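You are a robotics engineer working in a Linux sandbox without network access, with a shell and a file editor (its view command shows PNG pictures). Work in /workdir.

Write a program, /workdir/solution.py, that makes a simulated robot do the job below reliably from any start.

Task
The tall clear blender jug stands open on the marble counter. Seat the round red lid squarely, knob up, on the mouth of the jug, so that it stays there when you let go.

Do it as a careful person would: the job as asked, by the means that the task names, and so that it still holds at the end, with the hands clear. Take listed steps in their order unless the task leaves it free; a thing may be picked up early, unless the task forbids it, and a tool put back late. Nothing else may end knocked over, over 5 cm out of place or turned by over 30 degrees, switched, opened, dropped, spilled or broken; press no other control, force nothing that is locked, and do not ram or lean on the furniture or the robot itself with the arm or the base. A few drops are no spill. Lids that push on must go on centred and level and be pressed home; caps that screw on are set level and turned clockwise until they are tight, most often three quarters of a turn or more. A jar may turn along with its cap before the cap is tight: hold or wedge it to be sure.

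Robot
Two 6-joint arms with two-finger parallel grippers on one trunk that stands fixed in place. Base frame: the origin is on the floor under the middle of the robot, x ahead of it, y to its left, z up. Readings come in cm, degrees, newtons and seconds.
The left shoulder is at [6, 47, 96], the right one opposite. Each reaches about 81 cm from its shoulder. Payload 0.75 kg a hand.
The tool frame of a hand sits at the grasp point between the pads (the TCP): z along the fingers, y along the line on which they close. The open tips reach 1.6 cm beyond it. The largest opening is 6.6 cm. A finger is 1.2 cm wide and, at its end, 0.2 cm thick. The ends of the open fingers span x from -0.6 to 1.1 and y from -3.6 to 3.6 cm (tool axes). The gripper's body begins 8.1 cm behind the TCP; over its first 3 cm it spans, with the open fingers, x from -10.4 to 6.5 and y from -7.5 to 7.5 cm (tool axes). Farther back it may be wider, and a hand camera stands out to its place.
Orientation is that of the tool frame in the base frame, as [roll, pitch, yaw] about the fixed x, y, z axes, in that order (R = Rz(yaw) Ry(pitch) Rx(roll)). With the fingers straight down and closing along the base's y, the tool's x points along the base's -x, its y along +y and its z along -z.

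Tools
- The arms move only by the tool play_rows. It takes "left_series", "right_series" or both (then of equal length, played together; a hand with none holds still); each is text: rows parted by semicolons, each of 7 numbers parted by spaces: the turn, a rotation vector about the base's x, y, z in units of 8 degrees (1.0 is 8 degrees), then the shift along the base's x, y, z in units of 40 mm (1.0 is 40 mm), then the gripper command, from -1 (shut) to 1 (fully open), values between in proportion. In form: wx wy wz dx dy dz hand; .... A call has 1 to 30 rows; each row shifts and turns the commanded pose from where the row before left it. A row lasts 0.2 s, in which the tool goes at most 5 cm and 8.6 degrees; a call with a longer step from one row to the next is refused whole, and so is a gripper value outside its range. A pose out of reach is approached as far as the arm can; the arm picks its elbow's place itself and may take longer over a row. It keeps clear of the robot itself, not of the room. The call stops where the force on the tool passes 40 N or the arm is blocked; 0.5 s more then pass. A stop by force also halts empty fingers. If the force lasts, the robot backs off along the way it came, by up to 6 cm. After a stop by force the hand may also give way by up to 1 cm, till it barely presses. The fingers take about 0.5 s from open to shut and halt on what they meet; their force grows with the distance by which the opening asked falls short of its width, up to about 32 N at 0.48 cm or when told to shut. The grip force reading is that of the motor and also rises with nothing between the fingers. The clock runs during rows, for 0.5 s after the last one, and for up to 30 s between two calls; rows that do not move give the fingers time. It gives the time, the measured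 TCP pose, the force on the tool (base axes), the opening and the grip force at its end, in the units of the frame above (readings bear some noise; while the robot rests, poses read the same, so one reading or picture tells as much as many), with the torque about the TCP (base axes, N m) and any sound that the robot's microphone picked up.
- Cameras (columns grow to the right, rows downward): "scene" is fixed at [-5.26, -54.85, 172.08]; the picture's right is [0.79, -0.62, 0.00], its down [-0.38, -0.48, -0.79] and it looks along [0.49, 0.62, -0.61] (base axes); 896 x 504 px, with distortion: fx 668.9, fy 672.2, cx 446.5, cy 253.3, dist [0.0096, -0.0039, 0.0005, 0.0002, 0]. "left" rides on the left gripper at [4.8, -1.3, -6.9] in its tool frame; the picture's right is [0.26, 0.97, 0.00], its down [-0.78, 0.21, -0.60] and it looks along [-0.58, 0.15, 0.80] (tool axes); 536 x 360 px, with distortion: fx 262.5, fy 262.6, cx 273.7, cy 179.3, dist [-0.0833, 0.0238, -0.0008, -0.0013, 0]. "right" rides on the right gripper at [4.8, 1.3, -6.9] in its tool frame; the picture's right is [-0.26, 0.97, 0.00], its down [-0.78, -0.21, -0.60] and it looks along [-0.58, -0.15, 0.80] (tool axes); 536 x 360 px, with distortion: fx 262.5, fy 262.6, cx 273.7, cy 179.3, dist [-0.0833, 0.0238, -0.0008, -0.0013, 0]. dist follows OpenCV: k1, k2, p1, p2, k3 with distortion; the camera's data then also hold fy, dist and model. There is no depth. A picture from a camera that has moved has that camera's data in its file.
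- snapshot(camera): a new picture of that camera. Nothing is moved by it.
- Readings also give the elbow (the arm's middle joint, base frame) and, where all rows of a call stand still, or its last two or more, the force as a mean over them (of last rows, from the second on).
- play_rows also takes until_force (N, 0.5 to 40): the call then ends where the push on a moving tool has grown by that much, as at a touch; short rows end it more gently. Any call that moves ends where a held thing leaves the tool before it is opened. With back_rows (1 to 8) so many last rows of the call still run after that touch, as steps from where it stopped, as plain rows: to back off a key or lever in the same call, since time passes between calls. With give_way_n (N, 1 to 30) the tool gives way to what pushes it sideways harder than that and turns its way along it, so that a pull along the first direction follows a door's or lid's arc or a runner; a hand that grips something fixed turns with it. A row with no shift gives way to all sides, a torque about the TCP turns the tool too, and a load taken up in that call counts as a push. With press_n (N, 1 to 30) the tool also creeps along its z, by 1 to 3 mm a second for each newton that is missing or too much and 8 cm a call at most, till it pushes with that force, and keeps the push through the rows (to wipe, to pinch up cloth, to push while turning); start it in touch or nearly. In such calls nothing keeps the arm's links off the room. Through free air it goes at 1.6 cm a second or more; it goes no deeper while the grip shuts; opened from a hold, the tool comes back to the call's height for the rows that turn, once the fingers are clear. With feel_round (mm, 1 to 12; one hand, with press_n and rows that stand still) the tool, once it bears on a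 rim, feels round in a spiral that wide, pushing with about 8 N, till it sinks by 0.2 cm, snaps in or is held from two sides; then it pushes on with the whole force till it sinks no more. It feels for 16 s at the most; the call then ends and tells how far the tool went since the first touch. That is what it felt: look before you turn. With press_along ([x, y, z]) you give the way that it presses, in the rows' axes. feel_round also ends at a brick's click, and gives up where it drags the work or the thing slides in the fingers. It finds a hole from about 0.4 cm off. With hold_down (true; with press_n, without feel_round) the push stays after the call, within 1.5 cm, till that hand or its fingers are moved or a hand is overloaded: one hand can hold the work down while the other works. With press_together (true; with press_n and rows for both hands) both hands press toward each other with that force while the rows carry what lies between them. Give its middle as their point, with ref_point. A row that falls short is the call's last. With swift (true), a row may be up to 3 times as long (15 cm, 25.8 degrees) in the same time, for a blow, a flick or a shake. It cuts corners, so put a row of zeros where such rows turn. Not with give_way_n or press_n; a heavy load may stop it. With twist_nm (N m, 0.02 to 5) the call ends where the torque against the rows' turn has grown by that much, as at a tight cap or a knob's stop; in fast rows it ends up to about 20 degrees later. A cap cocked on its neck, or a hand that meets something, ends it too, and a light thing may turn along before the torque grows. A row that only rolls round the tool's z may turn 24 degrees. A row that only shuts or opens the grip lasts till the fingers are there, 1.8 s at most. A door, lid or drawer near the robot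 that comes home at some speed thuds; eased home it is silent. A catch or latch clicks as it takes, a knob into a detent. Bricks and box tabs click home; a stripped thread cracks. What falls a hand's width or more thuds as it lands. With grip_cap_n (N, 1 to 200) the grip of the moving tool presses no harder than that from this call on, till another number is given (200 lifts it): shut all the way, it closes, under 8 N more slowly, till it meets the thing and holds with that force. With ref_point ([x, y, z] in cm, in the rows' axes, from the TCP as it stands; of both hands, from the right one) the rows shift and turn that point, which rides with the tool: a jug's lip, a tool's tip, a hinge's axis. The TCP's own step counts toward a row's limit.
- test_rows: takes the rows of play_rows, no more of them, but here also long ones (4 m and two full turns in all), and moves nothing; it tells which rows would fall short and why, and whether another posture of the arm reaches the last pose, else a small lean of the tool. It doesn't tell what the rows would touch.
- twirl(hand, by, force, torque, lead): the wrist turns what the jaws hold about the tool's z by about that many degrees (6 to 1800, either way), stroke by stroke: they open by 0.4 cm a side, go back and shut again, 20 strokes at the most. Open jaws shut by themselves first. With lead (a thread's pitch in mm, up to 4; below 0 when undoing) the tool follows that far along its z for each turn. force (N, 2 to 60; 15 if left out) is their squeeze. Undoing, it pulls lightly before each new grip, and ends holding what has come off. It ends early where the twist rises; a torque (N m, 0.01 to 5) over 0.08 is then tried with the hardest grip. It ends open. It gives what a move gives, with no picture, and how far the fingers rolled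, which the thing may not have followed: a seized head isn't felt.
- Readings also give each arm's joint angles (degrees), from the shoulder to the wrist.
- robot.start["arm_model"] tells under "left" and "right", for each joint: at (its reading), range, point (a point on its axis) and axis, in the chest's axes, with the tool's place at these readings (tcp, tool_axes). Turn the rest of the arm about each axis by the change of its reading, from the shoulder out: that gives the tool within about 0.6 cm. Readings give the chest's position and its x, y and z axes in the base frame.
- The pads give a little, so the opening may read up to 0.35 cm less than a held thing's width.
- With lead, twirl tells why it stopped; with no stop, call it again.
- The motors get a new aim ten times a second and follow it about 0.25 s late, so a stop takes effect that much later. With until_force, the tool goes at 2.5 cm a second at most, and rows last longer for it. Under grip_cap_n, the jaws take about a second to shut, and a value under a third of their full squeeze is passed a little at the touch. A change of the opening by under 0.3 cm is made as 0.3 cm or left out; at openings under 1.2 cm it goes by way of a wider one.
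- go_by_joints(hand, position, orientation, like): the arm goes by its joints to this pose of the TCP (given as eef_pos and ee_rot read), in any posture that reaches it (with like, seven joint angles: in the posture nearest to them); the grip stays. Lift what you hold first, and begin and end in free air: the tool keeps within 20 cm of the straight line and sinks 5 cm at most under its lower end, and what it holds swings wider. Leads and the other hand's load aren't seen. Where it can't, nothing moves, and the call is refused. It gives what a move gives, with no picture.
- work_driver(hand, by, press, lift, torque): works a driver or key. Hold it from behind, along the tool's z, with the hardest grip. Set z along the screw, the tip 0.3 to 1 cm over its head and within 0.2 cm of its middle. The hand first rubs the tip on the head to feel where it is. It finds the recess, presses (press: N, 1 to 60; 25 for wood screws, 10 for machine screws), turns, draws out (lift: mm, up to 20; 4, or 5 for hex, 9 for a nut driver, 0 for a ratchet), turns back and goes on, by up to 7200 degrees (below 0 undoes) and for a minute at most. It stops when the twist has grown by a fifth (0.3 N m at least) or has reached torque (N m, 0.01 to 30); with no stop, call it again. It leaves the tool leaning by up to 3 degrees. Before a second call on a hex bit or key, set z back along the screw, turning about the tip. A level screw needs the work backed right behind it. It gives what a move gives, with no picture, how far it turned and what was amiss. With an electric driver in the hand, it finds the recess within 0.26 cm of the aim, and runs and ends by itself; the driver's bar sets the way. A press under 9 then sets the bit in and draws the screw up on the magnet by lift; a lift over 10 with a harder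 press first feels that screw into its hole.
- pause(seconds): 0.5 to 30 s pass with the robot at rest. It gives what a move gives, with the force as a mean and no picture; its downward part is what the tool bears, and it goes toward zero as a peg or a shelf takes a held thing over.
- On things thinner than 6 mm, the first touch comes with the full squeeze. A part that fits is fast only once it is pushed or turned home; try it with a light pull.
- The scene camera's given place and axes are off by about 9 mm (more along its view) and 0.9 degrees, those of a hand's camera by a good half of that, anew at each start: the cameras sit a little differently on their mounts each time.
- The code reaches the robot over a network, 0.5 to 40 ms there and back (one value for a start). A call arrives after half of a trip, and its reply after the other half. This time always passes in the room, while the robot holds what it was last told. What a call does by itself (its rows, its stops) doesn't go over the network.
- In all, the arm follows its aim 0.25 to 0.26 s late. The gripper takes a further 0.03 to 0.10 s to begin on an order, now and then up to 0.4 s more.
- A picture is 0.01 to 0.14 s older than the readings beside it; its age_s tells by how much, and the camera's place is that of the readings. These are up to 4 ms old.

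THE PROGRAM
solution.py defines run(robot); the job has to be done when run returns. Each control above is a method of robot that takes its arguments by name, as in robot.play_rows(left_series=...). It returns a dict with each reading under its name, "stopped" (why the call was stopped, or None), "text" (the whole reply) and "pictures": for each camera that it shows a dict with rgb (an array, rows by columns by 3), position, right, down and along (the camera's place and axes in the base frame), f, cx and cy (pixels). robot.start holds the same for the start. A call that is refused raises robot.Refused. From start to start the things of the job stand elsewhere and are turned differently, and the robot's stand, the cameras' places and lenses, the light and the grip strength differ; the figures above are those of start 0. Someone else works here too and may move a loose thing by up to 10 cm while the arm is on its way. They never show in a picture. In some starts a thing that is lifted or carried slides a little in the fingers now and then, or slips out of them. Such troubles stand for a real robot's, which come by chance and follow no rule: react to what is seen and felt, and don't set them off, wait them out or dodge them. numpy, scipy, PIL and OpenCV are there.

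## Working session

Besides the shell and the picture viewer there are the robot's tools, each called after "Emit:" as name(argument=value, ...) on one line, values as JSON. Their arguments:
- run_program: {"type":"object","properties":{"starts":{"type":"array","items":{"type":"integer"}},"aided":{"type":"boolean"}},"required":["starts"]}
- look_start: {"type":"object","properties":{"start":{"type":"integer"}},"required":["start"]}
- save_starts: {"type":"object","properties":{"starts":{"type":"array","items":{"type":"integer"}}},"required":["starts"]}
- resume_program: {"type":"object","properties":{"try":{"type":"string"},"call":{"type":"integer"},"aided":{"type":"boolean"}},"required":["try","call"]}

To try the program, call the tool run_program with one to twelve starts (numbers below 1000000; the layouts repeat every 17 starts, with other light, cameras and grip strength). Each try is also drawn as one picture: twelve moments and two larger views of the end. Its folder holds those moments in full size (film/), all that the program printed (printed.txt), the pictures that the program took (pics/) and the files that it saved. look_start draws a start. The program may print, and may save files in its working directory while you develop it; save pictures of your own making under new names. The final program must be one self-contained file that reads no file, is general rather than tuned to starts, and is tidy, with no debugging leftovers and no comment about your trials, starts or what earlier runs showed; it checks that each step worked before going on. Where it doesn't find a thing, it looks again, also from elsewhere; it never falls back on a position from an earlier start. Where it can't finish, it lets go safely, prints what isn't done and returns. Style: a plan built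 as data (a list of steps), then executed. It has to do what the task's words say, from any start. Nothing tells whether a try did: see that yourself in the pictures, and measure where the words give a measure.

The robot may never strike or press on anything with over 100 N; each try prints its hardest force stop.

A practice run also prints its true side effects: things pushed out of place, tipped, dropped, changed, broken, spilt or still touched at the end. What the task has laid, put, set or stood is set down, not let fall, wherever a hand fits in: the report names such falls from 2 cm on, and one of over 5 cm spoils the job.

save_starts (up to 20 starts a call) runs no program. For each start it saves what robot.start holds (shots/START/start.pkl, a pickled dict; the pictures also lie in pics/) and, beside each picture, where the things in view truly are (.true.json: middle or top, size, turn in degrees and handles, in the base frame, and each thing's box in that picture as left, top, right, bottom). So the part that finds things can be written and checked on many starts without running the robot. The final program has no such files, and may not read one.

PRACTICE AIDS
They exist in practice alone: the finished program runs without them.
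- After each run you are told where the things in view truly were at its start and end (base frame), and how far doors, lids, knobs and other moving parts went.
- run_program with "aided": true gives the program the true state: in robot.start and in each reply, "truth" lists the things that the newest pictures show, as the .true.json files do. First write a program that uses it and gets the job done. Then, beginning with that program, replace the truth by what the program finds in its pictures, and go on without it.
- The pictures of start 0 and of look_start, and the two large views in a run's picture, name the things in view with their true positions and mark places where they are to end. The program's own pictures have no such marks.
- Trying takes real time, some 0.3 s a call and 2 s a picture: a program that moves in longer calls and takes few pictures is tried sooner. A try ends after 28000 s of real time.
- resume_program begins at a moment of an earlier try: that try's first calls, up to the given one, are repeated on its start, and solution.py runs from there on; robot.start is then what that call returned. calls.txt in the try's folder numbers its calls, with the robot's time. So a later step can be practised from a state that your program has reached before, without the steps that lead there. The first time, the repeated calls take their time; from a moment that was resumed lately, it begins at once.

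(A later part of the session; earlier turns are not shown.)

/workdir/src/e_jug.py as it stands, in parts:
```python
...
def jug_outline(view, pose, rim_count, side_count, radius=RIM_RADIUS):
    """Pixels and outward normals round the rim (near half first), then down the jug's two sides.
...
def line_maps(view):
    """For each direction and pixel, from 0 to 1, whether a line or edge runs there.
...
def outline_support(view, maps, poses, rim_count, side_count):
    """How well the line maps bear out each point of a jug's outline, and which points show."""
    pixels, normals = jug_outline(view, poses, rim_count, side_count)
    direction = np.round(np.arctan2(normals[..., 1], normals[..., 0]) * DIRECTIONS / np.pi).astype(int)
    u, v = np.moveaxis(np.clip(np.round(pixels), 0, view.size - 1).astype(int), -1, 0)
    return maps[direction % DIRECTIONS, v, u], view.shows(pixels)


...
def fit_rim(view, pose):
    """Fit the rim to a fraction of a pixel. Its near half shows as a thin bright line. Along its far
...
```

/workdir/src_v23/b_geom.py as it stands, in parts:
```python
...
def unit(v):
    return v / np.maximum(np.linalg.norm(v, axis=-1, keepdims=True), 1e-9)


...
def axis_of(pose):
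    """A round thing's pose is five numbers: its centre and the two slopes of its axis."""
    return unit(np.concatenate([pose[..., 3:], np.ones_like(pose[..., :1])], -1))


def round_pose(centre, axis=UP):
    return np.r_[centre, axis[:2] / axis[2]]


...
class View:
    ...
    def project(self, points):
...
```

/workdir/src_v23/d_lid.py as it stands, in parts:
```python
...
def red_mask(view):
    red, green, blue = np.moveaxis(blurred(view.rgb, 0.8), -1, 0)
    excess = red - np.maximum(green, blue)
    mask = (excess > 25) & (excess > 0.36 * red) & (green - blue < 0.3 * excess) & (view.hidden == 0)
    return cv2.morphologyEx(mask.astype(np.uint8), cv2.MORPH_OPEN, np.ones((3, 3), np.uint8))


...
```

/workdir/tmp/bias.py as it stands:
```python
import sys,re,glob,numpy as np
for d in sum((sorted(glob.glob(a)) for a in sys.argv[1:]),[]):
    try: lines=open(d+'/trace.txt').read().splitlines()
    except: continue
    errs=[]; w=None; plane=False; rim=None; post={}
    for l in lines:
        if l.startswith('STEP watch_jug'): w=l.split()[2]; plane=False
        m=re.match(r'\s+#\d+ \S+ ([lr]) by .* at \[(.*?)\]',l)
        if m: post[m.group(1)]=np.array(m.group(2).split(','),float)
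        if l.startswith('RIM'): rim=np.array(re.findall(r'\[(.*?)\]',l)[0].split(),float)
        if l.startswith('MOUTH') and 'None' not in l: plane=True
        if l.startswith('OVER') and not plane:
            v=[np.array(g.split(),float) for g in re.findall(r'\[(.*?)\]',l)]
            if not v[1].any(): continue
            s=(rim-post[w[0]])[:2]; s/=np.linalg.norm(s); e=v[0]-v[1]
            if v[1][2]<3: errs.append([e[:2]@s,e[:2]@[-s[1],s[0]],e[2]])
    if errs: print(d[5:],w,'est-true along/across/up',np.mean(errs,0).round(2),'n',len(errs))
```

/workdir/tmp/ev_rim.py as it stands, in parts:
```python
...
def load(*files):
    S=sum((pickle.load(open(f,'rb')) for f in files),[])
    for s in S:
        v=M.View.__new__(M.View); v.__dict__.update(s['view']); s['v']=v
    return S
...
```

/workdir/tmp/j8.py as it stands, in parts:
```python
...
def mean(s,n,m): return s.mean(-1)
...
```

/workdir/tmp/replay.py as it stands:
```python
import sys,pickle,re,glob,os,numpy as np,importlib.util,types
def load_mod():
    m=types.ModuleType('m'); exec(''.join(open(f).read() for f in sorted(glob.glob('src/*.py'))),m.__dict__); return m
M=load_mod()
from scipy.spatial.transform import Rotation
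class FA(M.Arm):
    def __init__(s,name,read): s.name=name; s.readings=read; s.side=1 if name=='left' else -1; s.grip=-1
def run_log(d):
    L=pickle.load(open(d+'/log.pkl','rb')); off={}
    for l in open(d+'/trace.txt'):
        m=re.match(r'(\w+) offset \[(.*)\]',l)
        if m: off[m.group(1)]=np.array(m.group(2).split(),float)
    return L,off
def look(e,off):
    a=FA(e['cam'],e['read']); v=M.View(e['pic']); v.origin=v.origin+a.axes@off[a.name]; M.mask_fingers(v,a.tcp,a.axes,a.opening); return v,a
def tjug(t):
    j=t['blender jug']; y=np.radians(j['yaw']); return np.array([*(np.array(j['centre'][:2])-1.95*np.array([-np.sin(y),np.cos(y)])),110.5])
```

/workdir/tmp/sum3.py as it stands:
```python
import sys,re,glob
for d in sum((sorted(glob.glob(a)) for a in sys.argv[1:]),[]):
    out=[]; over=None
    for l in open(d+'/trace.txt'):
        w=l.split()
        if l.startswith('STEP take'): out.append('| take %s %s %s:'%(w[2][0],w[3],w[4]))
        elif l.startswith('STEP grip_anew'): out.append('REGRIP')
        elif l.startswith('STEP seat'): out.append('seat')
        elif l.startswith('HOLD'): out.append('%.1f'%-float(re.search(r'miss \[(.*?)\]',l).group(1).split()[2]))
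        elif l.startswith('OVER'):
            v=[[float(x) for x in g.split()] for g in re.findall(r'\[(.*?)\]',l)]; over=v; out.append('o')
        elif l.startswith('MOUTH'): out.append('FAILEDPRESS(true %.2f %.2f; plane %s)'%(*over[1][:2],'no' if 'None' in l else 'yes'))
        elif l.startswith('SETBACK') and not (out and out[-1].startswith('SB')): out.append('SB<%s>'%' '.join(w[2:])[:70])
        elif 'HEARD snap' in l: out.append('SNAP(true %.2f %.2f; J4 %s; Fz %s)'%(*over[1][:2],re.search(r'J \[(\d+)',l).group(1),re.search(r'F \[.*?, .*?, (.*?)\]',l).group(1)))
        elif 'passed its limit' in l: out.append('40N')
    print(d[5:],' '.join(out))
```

Emit:
run_program(starts=[0,2,5,8,9,14], aided=true)

```text
start 0: the program ran to its end; ended at 491 s after 446 calls; force stops 1, the hardest at 40 N; side effects: none; picture: runs/024_start0/film.png
truly, at the start (base frame, cm): blender lid middle [51.0, -15.4, 92.0], turned 15.0 degrees; blender jug middle [48.8, 10.1, 100.3], turned -175.0 degrees; wine bottle cap middle [50.5, -44.5, 121.1], turned -90.0 degrees; wine bottle middle [50.5, -44.5, 106.3], turned -90.0 degrees; wine cooler middle [50.5, -44.5, 99.5], turned -90.0 degrees; kitchen roll middle [50.0, -32.0, 102.7], turned -90.0 degrees; kitchen roll stand middle [50.0, -32.0, 106.7], turned -90.0 degrees; pale green towel middle [50.3, 46.5, 90.7], its own corners [[41.8, 68.2, 90.7], [41.8, 24.8, 90.7], [58.8, 24.9, 90.7], [58.7, 68.1, 90.7]], 100% lying open; white tray middle [50.3, 47.5, 91.3], turned -90.0 degrees; air fryer timer middle [64.7, -44.5, 114.0], turned to 0.0 degrees (shut 0.0, open 240.0); mini oven door middle [63.3, 46.2, 106.1], turned to 0.0 degrees (shut 0.0, open 80.0); air fryer heat dial middle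 [64.7, -34.5, 114.0], turned to 0.0 degrees (shut 0.0, open 270.0); sandwich press switch middle [66.0, 35.0, 119.1], turned to -0.0 degrees (shut 0.0, open 20.0); mini oven heat dial middle [62.2, 25.7, 111.0], turned to 0.0 degrees (shut 0.0, open 250.0); mini oven mode dial middle [62.2, 25.7, 104.0], turned to 0.0 degrees (shut 0.0, open 120.0); mini oven timer middle [62.2, 25.7, 97.0], turned to 0.0 degrees (shut 0.0, open 240.0)
truly, at the end (base frame, cm): blender lid middle [48.7, 12.0, 112.5], turned -9.0 degrees; blender jug middle [48.9, 10.1, 100.3], turned -175.0 degrees; kitchen roll middle [50.0, -32.0, 102.7], turned -90.0 degrees; kitchen roll stand middle [50.0, -32.0, 106.7], turned -90.0 degrees; wine bottle cap middle [50.5, -44.5, 121.1], turned -90.0 degrees; wine bottle middle [50.5, -44.5, 106.3], turned -90.0 degrees
truly, parts that move: air fryer timer turns from 0 (shut) to 240 (open) degrees: 0 at the start, 0 to 0 on the way, 0 at the end; mini oven door turns from 0 (shut) to 80 (open) degrees: 0 at the start, 0 to 0 on the way, 0 at the end; air fryer heat dial turns from 0 (shut) to 270 (open) degrees: 0 at the start, 0 to 0 on the way, 0 at the end; sandwich press switch turns from 0 (shut) to 20 (open) degrees: -0 at the start, -0 to -0 on the way, -0 at the end; mini oven heat dial turns from 0 (shut) to 250 (open) degrees: 0 at the start, 0 to 0 on the way, 0 at the end; mini oven mode dial turns from 0 (shut) to 120 (open) degrees: 0 at the start, 0 to 0 on the way, 0 at the end; mini oven timer turns from 0 (shut) to 240 (open) degrees: 0 at the start, 0 to 0 on the way, 0 at the end; water box tap button slides from 0 (shut) to 4 (open) mm: -0 at the start, -0 to -0 on the way, -0 at the end
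Could not take the lid: the lid has moved.
Could not seat the lid and press it home: the jug has moved.
Could not seat the lid and press it home: the left arm stopped in row 1 (left hand): the held thing left the tool; the commanded pose is now the measured one.
Could not seat the lid and press it home: the jug has moved.
The lid is pressed home on the jug.

start 2: the program ran to its end; ended at 193 s after 191 calls; force stops 1, the hardest at 40 N; side effects: none; picture: runs/024_start2/film.png
truly, at the start (base frame, cm): blender lid middle [47.0, -8.0, 92.0], turned -102.0 degrees; blender jug middle [47.4, 11.6, 100.3], turned -180.0 degrees; wine bottle middle [45.5, -44.5, 106.3], turned -90.0 degrees; wine cooler middle [45.5, -44.5, 99.5], turned -90.0 degrees; kitchen roll middle [45.0, -32.0, 102.7], turned -90.0 degrees; kitchen roll stand middle [45.0, -32.0, 106.7], turned -90.0 degrees; pale green towel middle [45.3, 46.5, 90.7], its own corners [[36.8, 68.2, 90.7], [36.8, 24.8, 90.7], [53.8, 24.9, 90.7], [53.7, 68.1, 90.7]], 100% lying open; white tray middle [45.3, 47.5, 91.3], turned -90.0 degrees; mini oven door middle [58.3, 46.2, 106.1], turned to 0.0 degrees (shut 0.0, open 80.0); air fryer heat dial middle [59.7, -34.5, 114.0], turned to 0.0 degrees (shut 0.0, open 270.0); sandwich press switch middle [61.0, 35.0, 119.1], turned to -0.0 degrees (shut 0.0, open 20.0); mini oven heat dial middle [57.2, 25.7, 111.0], turned to 0.0 degrees (shut 0.0, open 250.0); mini oven mode dial middle [57.2, 25.7, 104.0], turned to 0.0 degrees (shut 0.0, open 120.0); mini oven timer middle [57.2, 25.7, 97.0], turned to 0.0 degrees (shut 0.0, open 240.0); microwave start key middle [57.6, -19.8, 106.5], slid to -0.0 (shut 0.0, open 0.3);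 microwave stop key middle [57.6, -19.8, 102.5], slid to -0.0 (shut 0.0, open 0.3)
truly, at the end (base frame, cm): blender lid middle [47.3, 13.5, 112.5], turned -120.0 degrees; blender jug middle [47.3, 11.5, 100.3], turned -180.0 degrees; kitchen roll middle [45.0, -32.0, 102.7], turned -90.0 degrees; kitchen roll stand middle [45.0, -32.0, 106.7], turned -90.0 degrees; wine bottle middle [45.5, -44.5, 106.3], turned -90.0 degrees; wine cooler middle [45.5, -44.5, 99.5], turned -90.0 degrees
truly, parts that move: mini oven door turns from 0 (shut) to 80 (open) degrees: 0 at the start, 0 to 0 on the way, 0 at the end; air fryer heat dial turns from 0 (shut) to 270 (open) degrees: 0 at the start, 0 to 0 on the way, 0 at the end; sandwich press switch turns from 0 (shut) to 20 (open) degrees: -0 at the start, -0 to -0 on the way, -0 at the end; mini oven heat dial turns from 0 (shut) to 250 (open) degrees: 0 at the start, 0 to 0 on the way, 0 at the end; mini oven mode dial turns from 0 (shut) to 120 (open) degrees: 0 at the start, 0 to 0 on the way, 0 at the end; mini oven timer turns from 0 (shut) to 240 (open) degrees: 0 at the start, 0 to 0 on the way, 0 at the end; microwave start key slides from 0 (shut) to 3 (open) mm: -0 at the start, -0 to -0 on the way, -0 at the end; microwave stop key slides from 0 (shut) to 3 (open) mm: -0 at the start, -0 to -0 on the way, -0 at the end
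Could not draw the lid clear of the jug: the left arm stopped in row 4 (left hand): the held thing left the tool; the commanded pose is now the measured one.
The lid is pressed home on the jug.

start 5: the program ran to its end; ended at 123 s after 125 calls; force stops 0; side effects: none; picture: runs/024_start5/film.png
truly, at the start (base frame, cm): blender lid middle [45.3, -10.9, 92.0], turned -8.0 degrees; blender jug middle [46.3, 8.5, 100.3], turned 108.0 degrees; wine bottle cap middle [45.5, -44.5, 121.1], turned -90.0 degrees; wine bottle middle [45.5, -44.5, 106.3], turned -90.0 degrees; wine cooler middle [45.5, -44.5, 99.5], turned -90.0 degrees; kitchen roll middle [45.0, -32.0, 102.7], turned -90.0 degrees; kitchen roll stand middle [45.0, -32.0, 106.7], turned -90.0 degrees; pale green towel middle [45.3, 46.5, 90.7], its own corners [[36.8, 68.2, 90.7], [36.8, 24.8, 90.7], [53.8, 24.9, 90.7], [53.7, 68.1, 90.7]], 100% lying open; white tray middle [45.3, 47.5, 91.3], turned -90.0 degrees; air fryer timer middle [59.7, -44.5, 114.0], turned to 0.0 degrees (shut 0.0, open 240.0); mini oven door middle [58.3, 46.2, 106.1], turned to 0.0 degrees (shut 0.0, open 80.0); air fryer heat dial middle [59.7, -34.5, 114.0], turned to 0.0 degrees (shut 0.0, open 270.0); sandwich press switch middle [61.0, 35.0, 119.1], turned to -0.0 degrees (shut 0.0, open 20.0); mini oven heat dial middle [57.2, 25.7, 111.0], turned to 0.0 degrees (shut 0.0, open 250.0); mini oven mode dial middle [57.2, 25.7, 104.0], turned to 0.0 degrees (shut 0.0, open 120.0); mini oven timer middle [57.2, 25.7, 97.0], turned to 0.0 degrees (shut 0.0, open 240.0)
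truly, at the end (base frame, cm): blender lid middle [48.2, 9.1, 112.5], turned -28.0 degrees; blender jug middle [46.4, 8.5, 100.3], turned 108.0 degrees; kitchen roll middle [45.0, -32.0, 102.7], turned -90.0 degrees; kitchen roll stand middle [45.0, -32.0, 106.7], turned -90.0 degrees; wine bottle cap middle [45.5, -44.5, 121.1], turned -90.0 degrees; wine bottle middle [45.5, -44.5, 106.3], turned -90.0 degrees; wine cooler middle [45.5, -44.5, 99.5], turned -90.0 degrees
truly, parts that move: air fryer timer turns from 0 (shut) to 240 (open) degrees: 0 at the start, 0 to 0 on the way, 0 at the end; mini oven door turns from 0 (shut) to 80 (open) degrees: 0 at the start, 0 to 0 on the way, 0 at the end; air fryer heat dial turns from 0 (shut) to 270 (open) degrees: 0 at the start, 0 to 0 on the way, 0 at the end; sandwich press switch turns from 0 (shut) to 20 (open) degrees: -0 at the start, -0 to -0 on the way, -0 at the end; mini oven heat dial turns from 0 (shut) to 250 (open) degrees: 0 at the start, 0 to 0 on the way, 0 at the end; mini oven mode dial turns from 0 (shut) to 120 (open) degrees: 0 at the start, 0 to 0 on the way, 0 at the end; mini oven timer turns from 0 (shut) to 240 (open) degrees: 0 at the start, 0 to 0 on the way, 0 at the end; sandwich press lid turns from 0 (shut) to 48 (open) degrees: -0 at the start, -0 to -0 on the way, -0 at the end
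The lid is pressed home on the jug.

start 8: the program ran to its end; ended at 128 s after 122 calls; force stops 0; side effects: none; picture: runs/024_start8/film.png
truly, at the start (base frame, cm): blender lid middle [50.8, -8.8, 92.0], turned -173.0 degrees; blender jug middle [50.2, 12.7, 100.3], turned 17.0 degrees; wine bottle cap middle [50.5, -39.5, 121.1], turned -90.0 degrees; wine bottle middle [50.5, -39.5, 106.3], turned -90.0 degrees; wine cooler middle [50.5, -39.5, 99.5], turned -90.0 degrees; kitchen roll middle [50.0, -27.0, 102.7], turned -90.0 degrees; pale green towel middle [50.3, 51.5, 90.7], its own corners [[41.8, 73.2, 90.7], [41.8, 29.8, 90.7], [58.8, 29.9, 90.7], [58.7, 73.1, 90.7]], 100% lying open; white tray middle [50.3, 52.5, 91.3], turned -90.0 degrees; kitchen roll stand middle [50.0, -27.0, 106.7], turned -90.0 degrees; mini oven door middle [63.3, 51.2, 106.1], turned to 0.0 degrees (shut 0.0, open 80.0); air fryer timer middle [64.7, -39.5, 114.0], turned to 0.0 degrees (shut 0.0, open 240.0); mini oven heat dial middle [62.2, 30.7, 111.0], turned to 0.0 degrees (shut 0.0, open 250.0); sandwich press switch middle [66.0, 40.0, 119.1], turned to -0.0 degrees (shut 0.0, open 20.0); mini oven mode dial middle [62.2, 30.7, 104.0], turned to 0.0 degrees (shut 0.0, open 120.0); air fryer heat dial middle [64.7, -29.5, 114.0], turned to 0.0 degrees (shut 0.0, open 270.0); mini oven timer middle [62.2, 30.7, 97.0], turned to 0.0 degrees (shut 0.0, open 240.0)
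truly, at the end (base frame, cm): blender lid middle [50.8, 10.9, 112.5], turned -173.0 degrees; blender jug middle [50.2, 12.7, 100.3], turned 18.0 degrees; kitchen roll middle [50.0, -27.0, 102.7], turned -90.0 degrees; wine bottle cap middle [50.5, -39.5, 121.1], turned -90.0 degrees; wine bottle middle [50.5, -39.5, 106.3], turned -90.0 degrees; kitchen roll stand middle [50.0, -27.0, 106.7], turned -90.0 degrees; wine cooler middle [50.5, -39.5, 99.5], turned -90.0 degrees
truly, parts that move: mini oven door turns from 0 (shut) to 80 (open) degrees: 0 at the start, 0 to 0 on the way, 0 at the end; air fryer timer turns from 0 (shut) to 240 (open) degrees: 0 at the start, 0 to 0 on the way, 0 at the end; mini oven heat dial turns from 0 (shut) to 250 (open) degrees: 0 at the start, 0 to 0 on the way, 0 at the end; sandwich press switch turns from 0 (shut) to 20 (open) degrees: -0 at the start, -0 to -0 on the way, -0 at the end; mini oven mode dial turns from 0 (shut) to 120 (open) degrees: 0 at the start, 0 to 0 on the way, 0 at the end; air fryer heat dial turns from 0 (shut) to 270 (open) degrees: 0 at the start, 0 to 0 on the way, 0 at the end; mini oven timer turns from 0 (shut) to 240 (open) degrees: 0 at the start, 0 to 0 on the way, 0 at the end; microwave door turns from 0 (shut) to 92 (open) degrees: 0 at the start, 0 to 0 on the way, 0 at the end
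The lid is pressed home on the jug.

start 9: the program ran to its end; ended at 291 s after 215 calls; force stops 0; side effects: blender lid on the floor; blender lid was dropped, not set down; picture: runs/024_start9/film.png
truly, at the start (base frame, cm): blender lid middle [45.5, -10.0, 92.0], turned 130.0 degrees; blender jug middle [46.4, 14.9, 100.3], turned 147.0 degrees; wine bottle cap middle [45.5, -39.5, 121.1], turned -90.0 degrees; wine bottle middle [45.5, -39.5, 106.3], turned -90.0 degrees; wine cooler middle [45.5, -39.5, 99.5], turned -90.0 degrees; kitchen roll middle [45.0, -27.0, 102.7], turned -90.0 degrees; pale green towel middle [45.3, 51.5, 90.7], its own corners [[36.8, 73.2, 90.7], [36.8, 29.8, 90.7], [53.8, 29.9, 90.7], [53.7, 73.1, 90.7]], 100% lying open; white tray middle [45.3, 52.5, 91.3], turned -90.0 degrees; mini oven door middle [58.3, 51.2, 106.1], turned to 0.0 degrees (shut 0.0, open 80.0); air fryer timer middle [59.7, -39.5, 114.0], turned to 0.0 degrees (shut 0.0, open 240.0); mini oven heat dial middle [57.2, 30.7, 111.0], turned to 0.0 degrees (shut 0.0, open 250.0); kitchen roll stand middle [45.0, -27.0, 106.7], turned -90.0 degrees; mini oven mode dial middle [57.2, 30.7, 104.0], turned to 0.0 degrees (shut 0.0, open 120.0); air fryer heat dial middle [59.7, -29.5, 114.0], turned to 0.0 degrees (shut 0.0, open 270.0); mini oven timer middle [57.2, 30.7, 97.0], turned to 0.0 degrees (shut 0.0, open 240.0); air fryer basket middle [66.4, -34.5, 97.8], slid to 0.0 (shut 0.0, open 19.0)
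truly, at the end (base frame, cm): blender lid middle [36.7, -22.6, 2.0], turned 33.0 degrees; blender jug middle [46.4, 14.9, 100.3], turned 147.0 degrees; kitchen roll middle [45.0, -27.0, 102.7], turned -90.0 degrees; wine bottle cap middle [45.5, -39.5, 121.1], turned -90.0 degrees; kitchen roll stand middle [45.0, -27.0, 106.7], turned -90.0 degrees; wine bottle middle [45.5, -39.5, 106.3], turned -90.0 degrees; wine cooler middle [45.5, -39.5, 99.5], turned -90.0 degrees
truly, parts that move: mini oven door turns from 0 (shut) to 80 (open) degrees: 0 at the start, 0 to 0 on the way, 0 at the end; air fryer timer turns from 0 (shut) to 240 (open) degrees: 0 at the start, 0 to 0 on the way, 0 at the end; mini oven heat dial turns from 0 (shut) to 250 (open) degrees: 0 at the start, 0 to 0 on the way, 0 at the end; mini oven mode dial turns from 0 (shut) to 120 (open) degrees: 0 at the start, 0 to 0 on the way, 0 at the end; air fryer heat dial turns from 0 (shut) to 270 (open) degrees: 0 at the start, 0 to 0 on the way, 0 at the end; mini oven timer turns from 0 (shut) to 240 (open) degrees: 0 at the start, 0 to 0 on the way, 0 at the end; air fryer basket slides from 0 (shut) to 190 (open) mm: 0 at the start, 0 to 0 on the way, 0 at the end; microwave start key slides from 0 (shut) to 3 (open) mm: -0 at the start, -0 to -0 on the way, -0 at the end
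Could not raise the lid: the left arm stopped in row 4 (left hand): the held thing left the tool; the commanded pose is now the measured one.
Could not find the lid and the jug: the lid is nowhere in sight.
Could not find the lid and the jug: the lid is nowhere in sight.
Could not find the lid and the jug: the lid is nowhere in sight.
Could not find the lid and the jug: the lid is nowhere in sight.
Could not find the lid and the jug: the lid is nowhere in sight.
Could not find the lid and the jug: the lid is nowhere in sight.
Could not find the lid and the jug: the lid is nowhere in sight.
Not done: the lid is not seated on the jug.

start 14: the program ran to its end; ended at 187 s after 183 calls; force stops 1, the hardest at 40 N; side effects: none; picture: runs/024_start14/film.png
truly, at the start (base frame, cm): blender lid middle [43.1, -7.5, 92.0], turned -95.0 degrees; blender jug middle [47.8, 11.2, 100.3], turned 167.0 degrees; wine bottle cap middle [45.5, -39.5, 121.1], turned -90.0 degrees; wine bottle middle [45.5, -39.5, 106.3], turned -90.0 degrees; wine cooler middle [45.5, -39.5, 99.5], turned -90.0 degrees; kitchen roll middle [45.0, -27.0, 102.7], turned -90.0 degrees; pale green towel middle [45.3, 51.5, 90.7], its own corners [[36.8, 73.2, 90.7], [36.8, 29.8, 90.7], [53.8, 29.9, 90.7], [53.7, 73.1, 90.7]], 100% lying open; white tray middle [45.3, 52.5, 91.3], turned -90.0 degrees; mini oven door middle [58.3, 51.2, 106.1], turned to 0.0 degrees (shut 0.0, open 80.0); air fryer timer middle [59.7, -39.5, 114.0], turned to 0.0 degrees (shut 0.0, open 240.0); sandwich press switch middle [61.0, 40.0, 119.1], turned to -0.0 degrees (shut 0.0, open 20.0); mini oven heat dial middle [57.2, 30.7, 111.0], turned to 0.0 degrees (shut 0.0, open 250.0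); kitchen roll stand middle [45.0, -27.0, 106.7], turned -90.0 degrees; air fryer heat dial middle [59.7, -29.5, 114.0], turned to 0.0 degrees (shut 0.0, open 270.0); sandwich press lid middle [70.0, 47.5, 124.1], turned to -0.0 degrees (shut 0.0, open 48.0); wooden board middle [71.5, 47.5, 116.6], turned -90.0 degrees
truly, at the end (base frame, cm): blender lid middle [48.0, 13.1, 112.5], turned -139.0 degrees; blender jug middle [47.5, 11.2, 100.3], turned 165.0 degrees; kitchen roll middle [45.0, -27.0, 102.7], turned -90.0 degrees; wine bottle cap middle [45.5, -39.5, 121.1], turned -90.0 degrees; wine bottle middle [45.5, -39.5, 106.3], turned -90.0 degrees; kitchen roll stand middle [45.0, -27.0, 106.7], turned -90.0 degrees; wine cooler middle [45.5, -39.5, 99.5], turned -90.0 degrees
truly, parts that move: mini oven door turns from 0 (shut) to 80 (open) degrees: 0 at the start, 0 to 0 on the way, 0 at the end; air fryer timer turns from 0 (shut) to 240 (open) degrees: 0 at the start, 0 to 0 on the way, 0 at the end; sandwich press switch turns from 0 (shut) to 20 (open) degrees: -0 at the start, -0 to -0 on the way, -0 at the end; mini oven heat dial turns from 0 (shut) to 250 (open) degrees: 0 at the start, 0 to 0 on the way, 0 at the end; air fryer heat dial turns from 0 (shut) to 270 (open) degrees: 0 at the start, 0 to 0 on the way, 0 at the end; sandwich press lid turns from 0 (shut) to 48 (open) degrees: -0 at the start, -0 to -0 on the way, -0 at the end; microwave start key slides from 0 (shut) to 3 (open) mm: -0 at the start, -0 to -0 on the way, -0 at the end; microwave door turns from 0 (shut) to 92 (open) degrees: 0 at the start, 0 to 0 on the way, 0 at the end
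Could not take the lid: the lid has moved.
The lid is pressed home on the jug.
```

```bash
cd /workdir; python3 tmp/sum3.py 'runs/024_*'; python3 tmp/bias.py 'runs/024_*'; awk '/STEP take/{f=1} f' runs/024_start9/trace.txt | awk '/STEP hold_over/{g=1} g' | head -32 | cut -c1-200; grep -n "RIM\|JUGSCORE\|SETBACK\|SURVEY\|STEP watch" runs/024_start0/trace.txt | cut -c1-150
```

```text
024_start0 | take r 0 40: 0.5 0.5 0.5 | take l -16 62: SB<take the lid has moved> | take r 0 40: 0.2 0.2 0.2 | take l -16 62: 0.1 0.1 0.1 0.1 0.1 0.0 0.1 0.1 seat 0.1 0.4 o o o 40N FAILEDPRESS(true 0.17 0.26; plane yes) 0.2 0.3 0.3 SB<seat the jug has moved> 0.2 1.1 1.5 | take l -62 44: 0.3 0.3 0.3 0.7 seat 0.8 1.6 o SB<seat the left arm stopped in row 1 (left hand): the held thing left th> | take l -41.48178016962424 44: 0.2 0.4 0.4 seat 0.4 SB<seat the jug has moved> 0.4 1.0 1.0 | take l -62 44: 0.2 0.3 0.2 0.2 seat 0.3 1.4 o o o SNAP(true 0.10 0.05; J4 66; Fz 25.4)
024_start14 | take l -8 62: SB<take the lid has moved> | take l 0 62: 0.5 0.5 0.5 0.4 0.4 0.4 0.4 0.4 seat 0.4 0.4 o o o o o 40N FAILEDPRESS(true -0.37 -0.09; plane yes) 0.4 0.4 0.4 0.4 o o o SNAP(true 0.13 0.01; J4 88; Fz 23.9)
024_start2 | take l -16 62: 0.1 0.1 SB<hold_over the left arm stopped in row 4 (left hand): the held thing le> | take l -16 62: 0.3 0.3 0.2 0.3 1.1 1.1 1.4 1.4 REGRIP 0.1 0.1 0.1 seat 0.0 0.1 o o o o 40N FAILEDPRESS(true 0.10 0.45; plane yes) -0.2 -0.1 0.4 0.3 o o o o SNAP(true 0.00 0.15; J4 98; Fz 15.2)
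024_start5 | take l -20 62: 0.2 0.2 0.1 0.1 0.1 0.1 0.1 0.1 seat 0.2 0.2 o o o o SNAP(true -0.05 -0.10; J4 86; Fz 16.6)
024_start8 | take l -36 62: 0.2 0.2 0.2 0.2 0.1 0.2 0.2 0.2 seat 0.3 0.2 o o o o SNAP(true 0.03 0.06; J4 84; Fz 16.4)
024_start9 | take l -16 62: 0.5 0.5 0.5 0.5 0.5 SB<survey the lid is nowhere in sight>
024_start0 right est-true along/across/up [-0.16  0.04  0.07] n 2
024_start14 right est-true along/across/up [ 0.33 -0.11 -0.06] n 2
024_start2 right est-true along/across/up [-0.33 -0.22  0.04] n 1
024_start5 right est-true along/across/up [ 0.1   0.11 -0.03] n 2
024_start8 right est-true along/across/up [ 0.15  0.04 -0.05] n 1
STEP hold_over left [ 44.16586113 -11.46974328  90.81677866] 5
    #49 60.9 l by [0. 0. 5.] at [43.34, -11.23, 98.6] p60.2 F [-2.5, 8.4, -7.0] J [42, -55, 55] op 4.59   
  snap 13 #50 check_hold left lid [ 45.5 -10.3  95.4] 1 jug [47.46 16.54] 0
HOLD op 4.59 miss [ 0.22  0.05 -0.52] axis [-58.6  -1.8]
STEP hold_over left [44.29090771 -3.82492919 90.        ] 4 0.0
    #51 62.4 l by [-0.2   7.44 -0.16] at [43.05, -4.13, 98.73] p60.5 F [11.3, -27.7, -2.2] J [55, -62, 66] op 4.59   
  snap 14 #52 check_hold left lid [45.1 -2.8 95.7] 1 jug [47.46 16.54] 0
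HOLD op 4.59 miss [ 0.19  0.12 -0.52] axis [-58.2  -1.4]
    #53 64.0 l by [0.07 0.29 8.7 ] at [43.16, -3.87, 107.87] p61.2 F [-3.8, 11.4, -8.0] J [40, -57, 75] op 4.59   
  snap 15 #54 check_hold left lid [ 45.1  -2.8 104.6] 1 jug [47.46 16.54] 0
HOLD op 4.59 miss [ 0.17  0.11 -0.51] axis [-58.2  -1.2]
    #55 65.3 l by [-0.05  0.29  7.03] at [43.22, -4.05, 114.07] p60.0 F [-2.2, -0.5, -8.1] J [37, -49, 70] op 4.59   
  snap 16 #56 check_hold left lid [ 45.1  -3.3 110.7] 2 jug [47.46 16.54] 0
HOLD op 4.59 miss [ 0.16  0.07 -0.49] axis [-58.   -1.8]
    #57 67.3 l by [0.68 5.01 5.84] at [44.17, 0.18, 120.1] p60.2 F [-8.2, 21.4, -14.1] J [32, -47, 76] op 0.0  STOP stopped in row 4 (left hand): the held thing left the tool; the commanded pose is no
STEP clear_hands
    #58 68.1 r by [-0.2   0.14 -0.16] at [11.06, -28.02, 112.16] p25.1 F [1.2, 2.2, 6.8] J [116, -20, 90] op 6.61   
STEP let_go left
    #59 69.6 l by [0. 0. 0.] at [44.14, 0.22, 120.16] p60.2 F [-8.4, 20.9, -13.7] J [31, -47, 76] op 6.58   
    #60 70.5 l by [0. 0. 4.] at [44.09, 0.42, 122.28] p60.6 F [-2.6, 7.8, -2.1] J [13, -46, 83] op 6.58   
    #61 71.3 l by [ 0.03 -0.12  1.13] at [44.06, 0.43, 122.58] p60.8 F [-0.9, 3.5, -1.0] J [13, -46, 83] op 6.58   
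    #62 72.0 l by [ 0.05 -0.13  0.95] at [44.06, 0.41, 122.57] p60.8 F [0.2, 0.4, 0.8] J [12, -46, 83] op 6.58   
    #63 72.7 l by [ 0.05 -0.11  0.95] at [44.06, 0.42, 122.56] p60.7 F [0.2, 0.6, -0.6] J [12, -46, 83] op 6.58   
    #64 73.4 l by [ 0.05 -0.12  0.96] at [44.05, 0.41, 122.55] p60.7 F [1.1, -0.2, 0.9] J [12, -46, 83] op 6.58   
    #65 74.1 l by [ 0.05 -0.11  0.97] at [44.05, 0.41, 122.53] p60.7 F [1.2, -0.3, 0.2] J [12, -46, 83] op 6.58   
    #66 76.0 l by [-8.89  1.42  0.  ] at [35.18, 1.22, 121.61] p59.9 F [7.7, -24.9, 11.3] J [49, -53, 80] op 6.58   
    #67 76.8 l by [0. 0. 0.] at [35.16, 1.27, 121.57] p59.9 F [5.1, -13.4, 3.1] J [49, -53, 80] op 6.58   
    #68 79.9 l by [-24.16  26.73  -9.57] at [10.95, 28.56, 114.18] p26.3 F [1.2, -7.4, 8.0] J [112, -21, 93] op 6.58   
  snap 17 #69 survey scene lid [ 36.7 -22.6   2. ] 180 jug [47.46 16.54] 0
JUGSCORE 0.51 [ 47.31  16.81 109.02   0.     0.  ]
    #70 84.6 r by [ 6.97 14.01 14.98] at [17.82, -13.79, 126.76] p41.7 F [-0.4, -10.3, -12.6] J [68, -37, 97] op 6.61   
  snap 18 #71 survey right lid [ 36.7 -22.6   2. ] 180 jug [47.46 16.54] 0
11:JUGSCORE 0.62 [ 48.73  11.35 109.     0.     0.  ]
12:SURVEY [ 50.1 -16.7  90. ] [ 47.4   9.8 110.5]
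13:STEP watch_jug left
16:JUGSCORE 0.59 [ 4.9160e+01  1.0680e+01  1.1053e+02 -3.0000e-02  1.0000e-02]
17:RIM [ 48.68  10.96 110.65] [-1.4  0.6]
70:SETBACK in take the lid has moved
82:JUGSCORE 0.61 [ 48.73  11.36 109.     0.     0.  ]
83:SURVEY [ 49.  -13.1  90. ] [ 47.4   9.8 110.5]
84:STEP watch_jug left
87:JUGSCORE 0.58 [ 4.9600e+01  1.0750e+01  1.1042e+02 -4.0000e-02  0.0000e+00]
88:RIM [ 48.15  11.3  110.87] [-0.9  1.2]
204:STEP watch_jug right
207:JUGSCORE 0.58 [4.9040e+01 1.2270e+01 1.1018e+02 1.0000e-02 0.0000e+00]
208:RIM [ 49.11  12.16 110.11] [ 0.  -0.2]
214:JUGSCORE 0.58 [ 4.9400e+01  1.2710e+01  1.0987e+02 -0.0000e+00 -2.0000e-02]
215:RIM [ 49.3   12.36 109.97] [-0.  -0.7]
279:JUGSCORE 0.57 [ 5.155e+01  1.659e+01  1.090e+02 -1.000e-02  8.000e-02]
280:RIM [ 51.35  16.53 108.84] [-1.8  4. ]
281:SETBACK in seat the jug has moved
314:JUGSCORE 0.62 [ 48.86  11.24 109.     0.     0.  ]
315:SURVEY [ 8.9 -0.6 83.3] [ 47.6   9.7 110.5]
316:STEP watch_jug left
319:JUGSCORE 0.59 [ 4.8820e+01  1.0880e+01  1.1065e+02 -3.0000e-02  1.0000e-02]
320:RIM [ 48.4   11.17 110.79] [-0.9  1.2]
355:STEP watch_jug right
358:JUGSCORE 0.58 [ 4.9120e+01  1.1960e+01  1.1024e+02  1.0000e-02 -1.0000e-02]
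359:RIM [ 49.23  12.09 110.11] [ 0.2 -0.4]
365:JUGSCORE 0.59 [ 5.0120e+01  1.3150e+01  1.0953e+02 -1.0000e-02 -4.0000e-02]
366:RIM [ 49.08  11.97 110.14] [ 0.2 -0.2]
373:SETBACK in seat the left arm stopped in row 1 (left hand): the held thing left the tool; the commanded pose is now the measured one
388:SURVEY [ 46.2  11.4 110.5] [ 46.2  11.4 110.5]
434:STEP watch_jug right
437:JUGSCORE 0.56 [ 5.0840e+01  1.5010e+01  1.0903e+02 -4.0000e-02  1.0000e-02]
438:RIM [ 50.98  15.29 108.79] [-3.6  0.2]
441:JUGSCORE 0.57 [ 5.1460e+01  1.6740e+01  1.0893e+02 -0.0000e+00  9.0000e-02]
442:RIM [ 50.99  16.05 109.14] [-1.1  5.4]
448:JUGSCORE 0.55 [ 4.9690e+01  1.2460e+01  1.0983e+02 -0.0000e+00 -2.0000e-02]
449:RIM [ 49.1   12.04 110.08] [ 0.3 -0.3]
450:SETBACK in seat the jug has moved
483:JUGSCORE 0.62 [ 48.92  11.36 109.     0.     0.  ]
484:SURVEY [ 9.3 -0.2 83.3] [ 47.6   9.8 110.5]
485:STEP watch_jug left
488:JUGSCORE 0.60 [ 4.8750e+01  1.1040e+01  1.1074e+02 -2.0000e-02  2.0000e-02]
489:RIM [ 48.42  11.2  110.81] [-1.   0.9]
526:STEP watch_jug right
529:JUGSCORE 0.58 [ 4.9050e+01  1.1950e+01  1.1021e+02  2.0000e-02 -1.0000e-02]
530:RIM [ 49.17  12.05 110.1 ] [ 0.1 -0.3]
536:JUGSCORE 0.59 [ 4.9500e+01  1.2750e+01  1.0988e+02  1.0000e-02 -2.0000e-02]
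537:RIM [ 49.17  12.06 110.09] [ 0.1 -0.3]
```

```bash
cd /workdir && sed -n '277,280p;435,449p' runs/024_start0/trace.txt | grep snap | cut -c1-120; python3 - <<'E'
import sys; sys.path.insert(0,'tmp')
from replay import *
import cv2
L,off=run_log('runs/024_start0')
idx=[i for i,e in enumerate(L) if e['tag']=='find_rim' and e['cam']=='right']; print(idx)
ims=[]
def crop(v,rims):
    K=3; i=np.clip((v.rgb[:,:,::-1]/255)**.7*255,0,255).astype(np.uint8); i=cv2.resize(i,None,fx=K,fy=K,interpolation=cv2.INTER_CUBIC)
    for rim,col in rims:
        px,_=M.jug_outline(v,rim,40,8)
        for p in px: cv2.circle(i,tuple(int((x+.5)*K) for x in p),2,col,-1)
    c=(v.project(rims[0][0][:3])*K).astype(int); y0=max(min(c[1]-380,1080-700),0); return i[y0:y0+700,c[0]-400:c[0]+400]
good=np.array([49.3,12.36,109.97,0,-.012])
v,_=look(L[idx[2]],off); ims.append(crop(v,[(good,(0,255,0)),(np.array([51.55,16.59,109,-.01,.08]),(0,0,255))]))
j=[i for i,e in enumerate(L) if e['tag']=='seat' and e['cam']=='right'][0]
v,_=look(L[j],off); ims.append(crop(v,[(good,(0,255,0))]))
cv2.imwrite('tmp/m.png',np.hstack(ims))
E
```

```text
  snap 57 #220 find_rim right lid [ 46.8  26.7 119.4] 1 jug [48.6  11.95] 0
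  snap 91 #335 find_rim right lid [ 43.8  26.2 118.8] 1 jug [48.7  11.95] 0
  snap 92 #337 find_rim right lid [ 43.7  26.2 118.8] 1 jug [48.7  11.95] 0
  snap 93 #339 check_hold left lid [ 46.9  31.5 120.1] 1 jug [48.7  11.95] 0
  snap 94 #340 find_rim right lid [ 46.9  31.5 120.1] 1 jug [48.7  11.95] 0
[46, 48, 57, 72, 74, 91, 92, 94, 110, 112]
```

View /workdir/tmp/m.png

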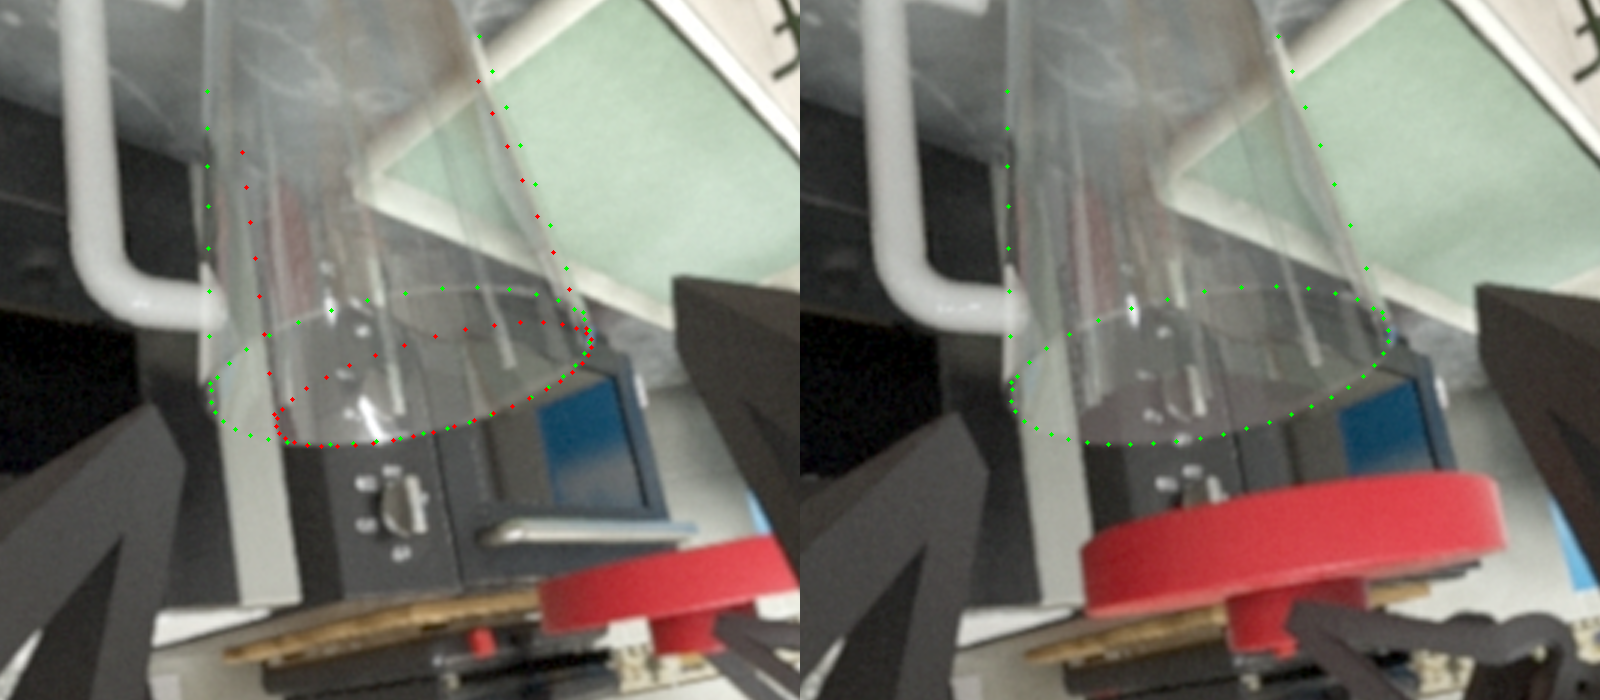

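```bash
cd /workdir && cat > tmp/mk_cands.py <<'E'
import sys; sys.path.insert(0,'tmp')
from replay import *
from multiprocessing import Pool
import cv2
from scipy.ndimage import maximum_filter
def cands(view,expected,spread,count,keep=300):
    random=np.random.default_rng(0); maps=M.line_maps(view)
    def scores(maps, poses, *counts):
        support, shown = M.outline_support(view, maps, poses, *counts)
        looks_open = (M.unit(view.origin - poses[..., :3]) * M.axis_of(poses)).sum(-1) > 0.2
        return np.where(shown, support, M.CHANCE).mean(-1) * looks_open
    lenient = maximum_filter(maps, (1, 5, 5))
    poses = expected + random.uniform(-1, 1, (count, 5)) * spread
    rough = np.concatenate([scores(lenient, part, 24, 4) for part in np.array_split(poses, count // 10000)])
    poses = poses[np.argsort(-rough)[:keep]]
    step = np.minimum(spread, [1, 1, 1, 0.06, 0.06])
    for size in (0.6, 0.5, 0.4, 0.3, 0.3, 0.2, 0.2, 0.15, 0.1, 0.1, 0.07, 0.05):
        trials = poses[:, None] + random.normal(size=(len(poses), 24, 5)) * size * step
        trials[:, 0] = poses
        trials = np.clip(trials, expected - spread, expected + spread)
        score = scores(maps, trials, 64, 10)
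        order = np.argsort(-score.max(1))[:max(len(poses) * 9 // 10, 10)]
        poses = trials[order, score.argmax(1)[order]]
    s,sh=M.outline_support(view,maps,poses,64,10)
    return poses,np.where(sh,s,M.CHANCE)
def one(d):
    out=[]
    try: L,off=run_log(d)
    except Exception as e: return out
    seen={}
    for i,e in enumerate(L):
        if 'blender jug' not in e['truth'] or e['cam'] not in off: continue
        tj=tjug(e['truth']); kind=e['tag']
        if kind=='seat':
            tl=np.array(e['truth']['blender lid']['centre'])-[0,0,2]
            if not(tl[2]-110.5>5 and np.linalg.norm((tl-tj)[:2])<6): continue
        elif kind!='find_rim': continue
        k=(kind,e['cam']); seen[k]=seen.get(k,0)+1
        if seen[k]>(5 if d.endswith('024_start0') else 1): continue
        v,a=look(e,off)
        if kind=='seat': v.hidden |= cv2.dilate(M.red_mask(v), np.ones((11, 11), np.uint8))
        P,S=cands(v,M.round_pose(tj),np.array([10,10,3.5,.11,.11]),150000)
        out.append(dict(name=d[5:]+':%d'%i,cam=e['cam'],kind=kind,P=P,S=S,tj=tj))
    return out
ds=sum((sorted(glob.glob(a)) for a in sys.argv[2:]),[])
with Pool(2) as p: S=sum(p.map(one,ds,1),[])
pickle.dump(S,open(sys.argv[1],'wb')); print(len(S))
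E
time python3 tmp/mk_cands.py tmp/cands.pkl 'runs/016_*' 'runs/019_*' 'runs/020_*' 'runs/02[234]_*'
cat > tmp/ev_cands.py <<'E'
import pickle,numpy as np
S=pickle.load(open('tmp/cands.pkl','rb'))
def parts(s,n): return s[:,:64].reshape(len(s),n,-1).mean(-1)
M={'mean':lambda s:s.mean(1),'rim only':lambda s:s[:,:64].mean(1),
 'near x2':lambda s:(2*s[:,:32].sum(1)+s[:,32:].sum(1))/116,
 'min halves':lambda s:parts(s,2).min(1),
 'mean+min halves':lambda s:(s.mean(1)+parts(s,2).min(1))/2,
 'geo halves+sides':lambda s:np.c_[parts(s,2),s[:,64:].mean(1)].prod(1)**(1/3),
 'geo quarters':lambda s:parts(s,4).prod(1)**.25,
 'mean+min quarters':lambda s:(s.mean(1)+parts(s,4).min(1))/2,
 'geo eighths':lambda s:parts(s,8).prod(1)**.125}
for name,f in M.items():
    out=[]
    for s in S:
        d=np.linalg.norm(s['P'][:,:3]-s['tj'],axis=1); m=f(s['S']); rim=M['rim only'](s['S'])
        ref=s['P'][np.where(d<3,rim,0).argmax()]; dr=np.linalg.norm(s['P'][:,:3]-ref[:3],axis=1)
        out.append((m[dr<1.5].max(),m[dr>=2].max() if (dr>=2).any() else 0,s['name']+s['kind'][0]))
    r=sorted((a/max(b,1e-3),n) for a,b,n in out)
    print('%-18s true min %.2f med %.2f; false max %.2f; worst ratios'%(name,min(o[0] for o in out),np.median([o[0] for o in out]),max(o[1] for o in out)),' '.join('%.2f(%s)'%x for x in r[:4]),'p25 %.2f'%r[len(r)//4][0])
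E
python3 tmp/ev_cands.py
```

```text
66
mean               true min 0.54 med 0.63; false max 0.60; worst ratios 0.94(024_start0:16f) 0.99(024_start0:57f) 1.00(024_start0:48f) 1.01(016_start1:17f) p25 1.10
rim only           true min 0.55 med 0.63; false max 0.64; worst ratios 1.00(024_start0:16f) 1.07(024_start2:36s) 1.08(023_start4:17s) 1.08(016_start1:17f) p25 1.14
near x2            true min 0.50 med 0.60; false max 0.58; worst ratios 0.93(024_start0:16f) 1.02(016_start1:17f) 1.02(019_start12:14f) 1.03(024_start0:48f) p25 1.08
min halves         true min 0.39 med 0.53; false max 0.56; worst ratios 0.90(024_start2:36s) 0.90(024_start0:16f) 0.94(024_start14:25f) 0.94(024_start0:2f) p25 1.07
mean+min halves    true min 0.46 med 0.58; false max 0.56; worst ratios 0.92(024_start0:16f) 0.99(024_start2:36s) 1.01(024_start0:2f) 1.01(019_start12:14f) p25 1.08
geo halves+sides   true min 0.53 med 0.61; false max 0.60; worst ratios 0.91(024_start0:16f) 0.98(024_start0:48f) 0.98(016_start1:17f) 0.98(024_start0:46f) p25 1.09
geo quarters       true min 0.52 med 0.62; false max 0.62; worst ratios 0.98(024_start0:16f) 1.06(023_start4:17s) 1.08(024_start2:36s) 1.09(016_start1:17f) p25 1.17
mean+min quarters  true min 0.41 med 0.55; false max 0.55; worst ratios 0.92(024_start0:16f) 0.98(024_start0:2f) 1.03(023_start4:17s) 1.03(024_start0:63f) p25 1.13
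geo eighths        true min 0.51 med 0.61; false max 0.60; worst ratios 0.99(024_start0:16f) 1.06(024_start0:74f) 1.07(024_start2:36s) 1.07(023_start4:17s) p25 1.18
real	1m35.983s
user	2m50.830s
sys	0m13.322s
```

```bash
cd /workdir && cat > tmp/ev_cands2.py <<'E'
import sys; sys.path.insert(0,'tmp')
from replay import *
import cv2
from multiprocessing import Pool
S=pickle.load(open('tmp/cands.pkl','rb'))
def parts(s,n): return s[:,:64].reshape(len(s),n,-1).mean(-1)
MM={'mean':lambda s:s.mean(1),'sides.4':lambda s:(s[:,:64].sum(1)+.4*s[:,64:].sum(1))/72,'rim only':lambda s:s[:,:64].mean(1),
 'geo eighths':lambda s:parts(s,8).prod(1)**.125}
def one(s):
    d,i=s['name'].split(':'); L,off=run_log('runs/'+d); v,a=look(L[int(i)],off)
    if s['kind']=='seat': v.hidden |= cv2.dilate(M.red_mask(v), np.ones((11, 11), np.uint8))
    cache={}
    for f in MM.values():
        k=f(s['S']).argmax()
        if k not in cache: cache[k]=M.fit_rim(v,s['P'][k])
    R=np.array([cache[f(s['S']).argmax()] for f in MM.values()])
    sight=M.unit(s['tj']-v.origin)
    return s['name'],s['kind'],s['cam'],((R[:,:3]-s['tj'])@sight).round(2),((np.array([s['P'][f(s['S']).argmax()] for f in MM.values()])[:,:3]-s['tj'])@sight).round(1)
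with Pool(2) as p: O=p.map(one,S,4)
print(list(MM))
for o in O:
    if np.ptp(o[3])>0.25 or np.abs(o[3]).max()>2: print(*o)
E
time python3 tmp/ev_cands2.py
```

```text
['mean', 'sides.4', 'rim only', 'geo eighths']
019_start13:14 find_rim right [0.59 0.59 0.19 0.59] [0.7 0.7 0.6 0.7]
024_start0:16 find_rim left [-0.46 -0.43 -1.86  0.3 ] [ 1.3  0.3 -1.6  0.9]
024_start0:48 find_rim right [6.28 0.63 0.63 0.63] [7.2 0.6 0.6 0.6]
024_start0:57 find_rim right [5.53 0.51 0.51 0.51] [5.5 0.4 0.4 0.4]
real	0m19.568s
user	0m36.272s
sys	0m1.438s
```

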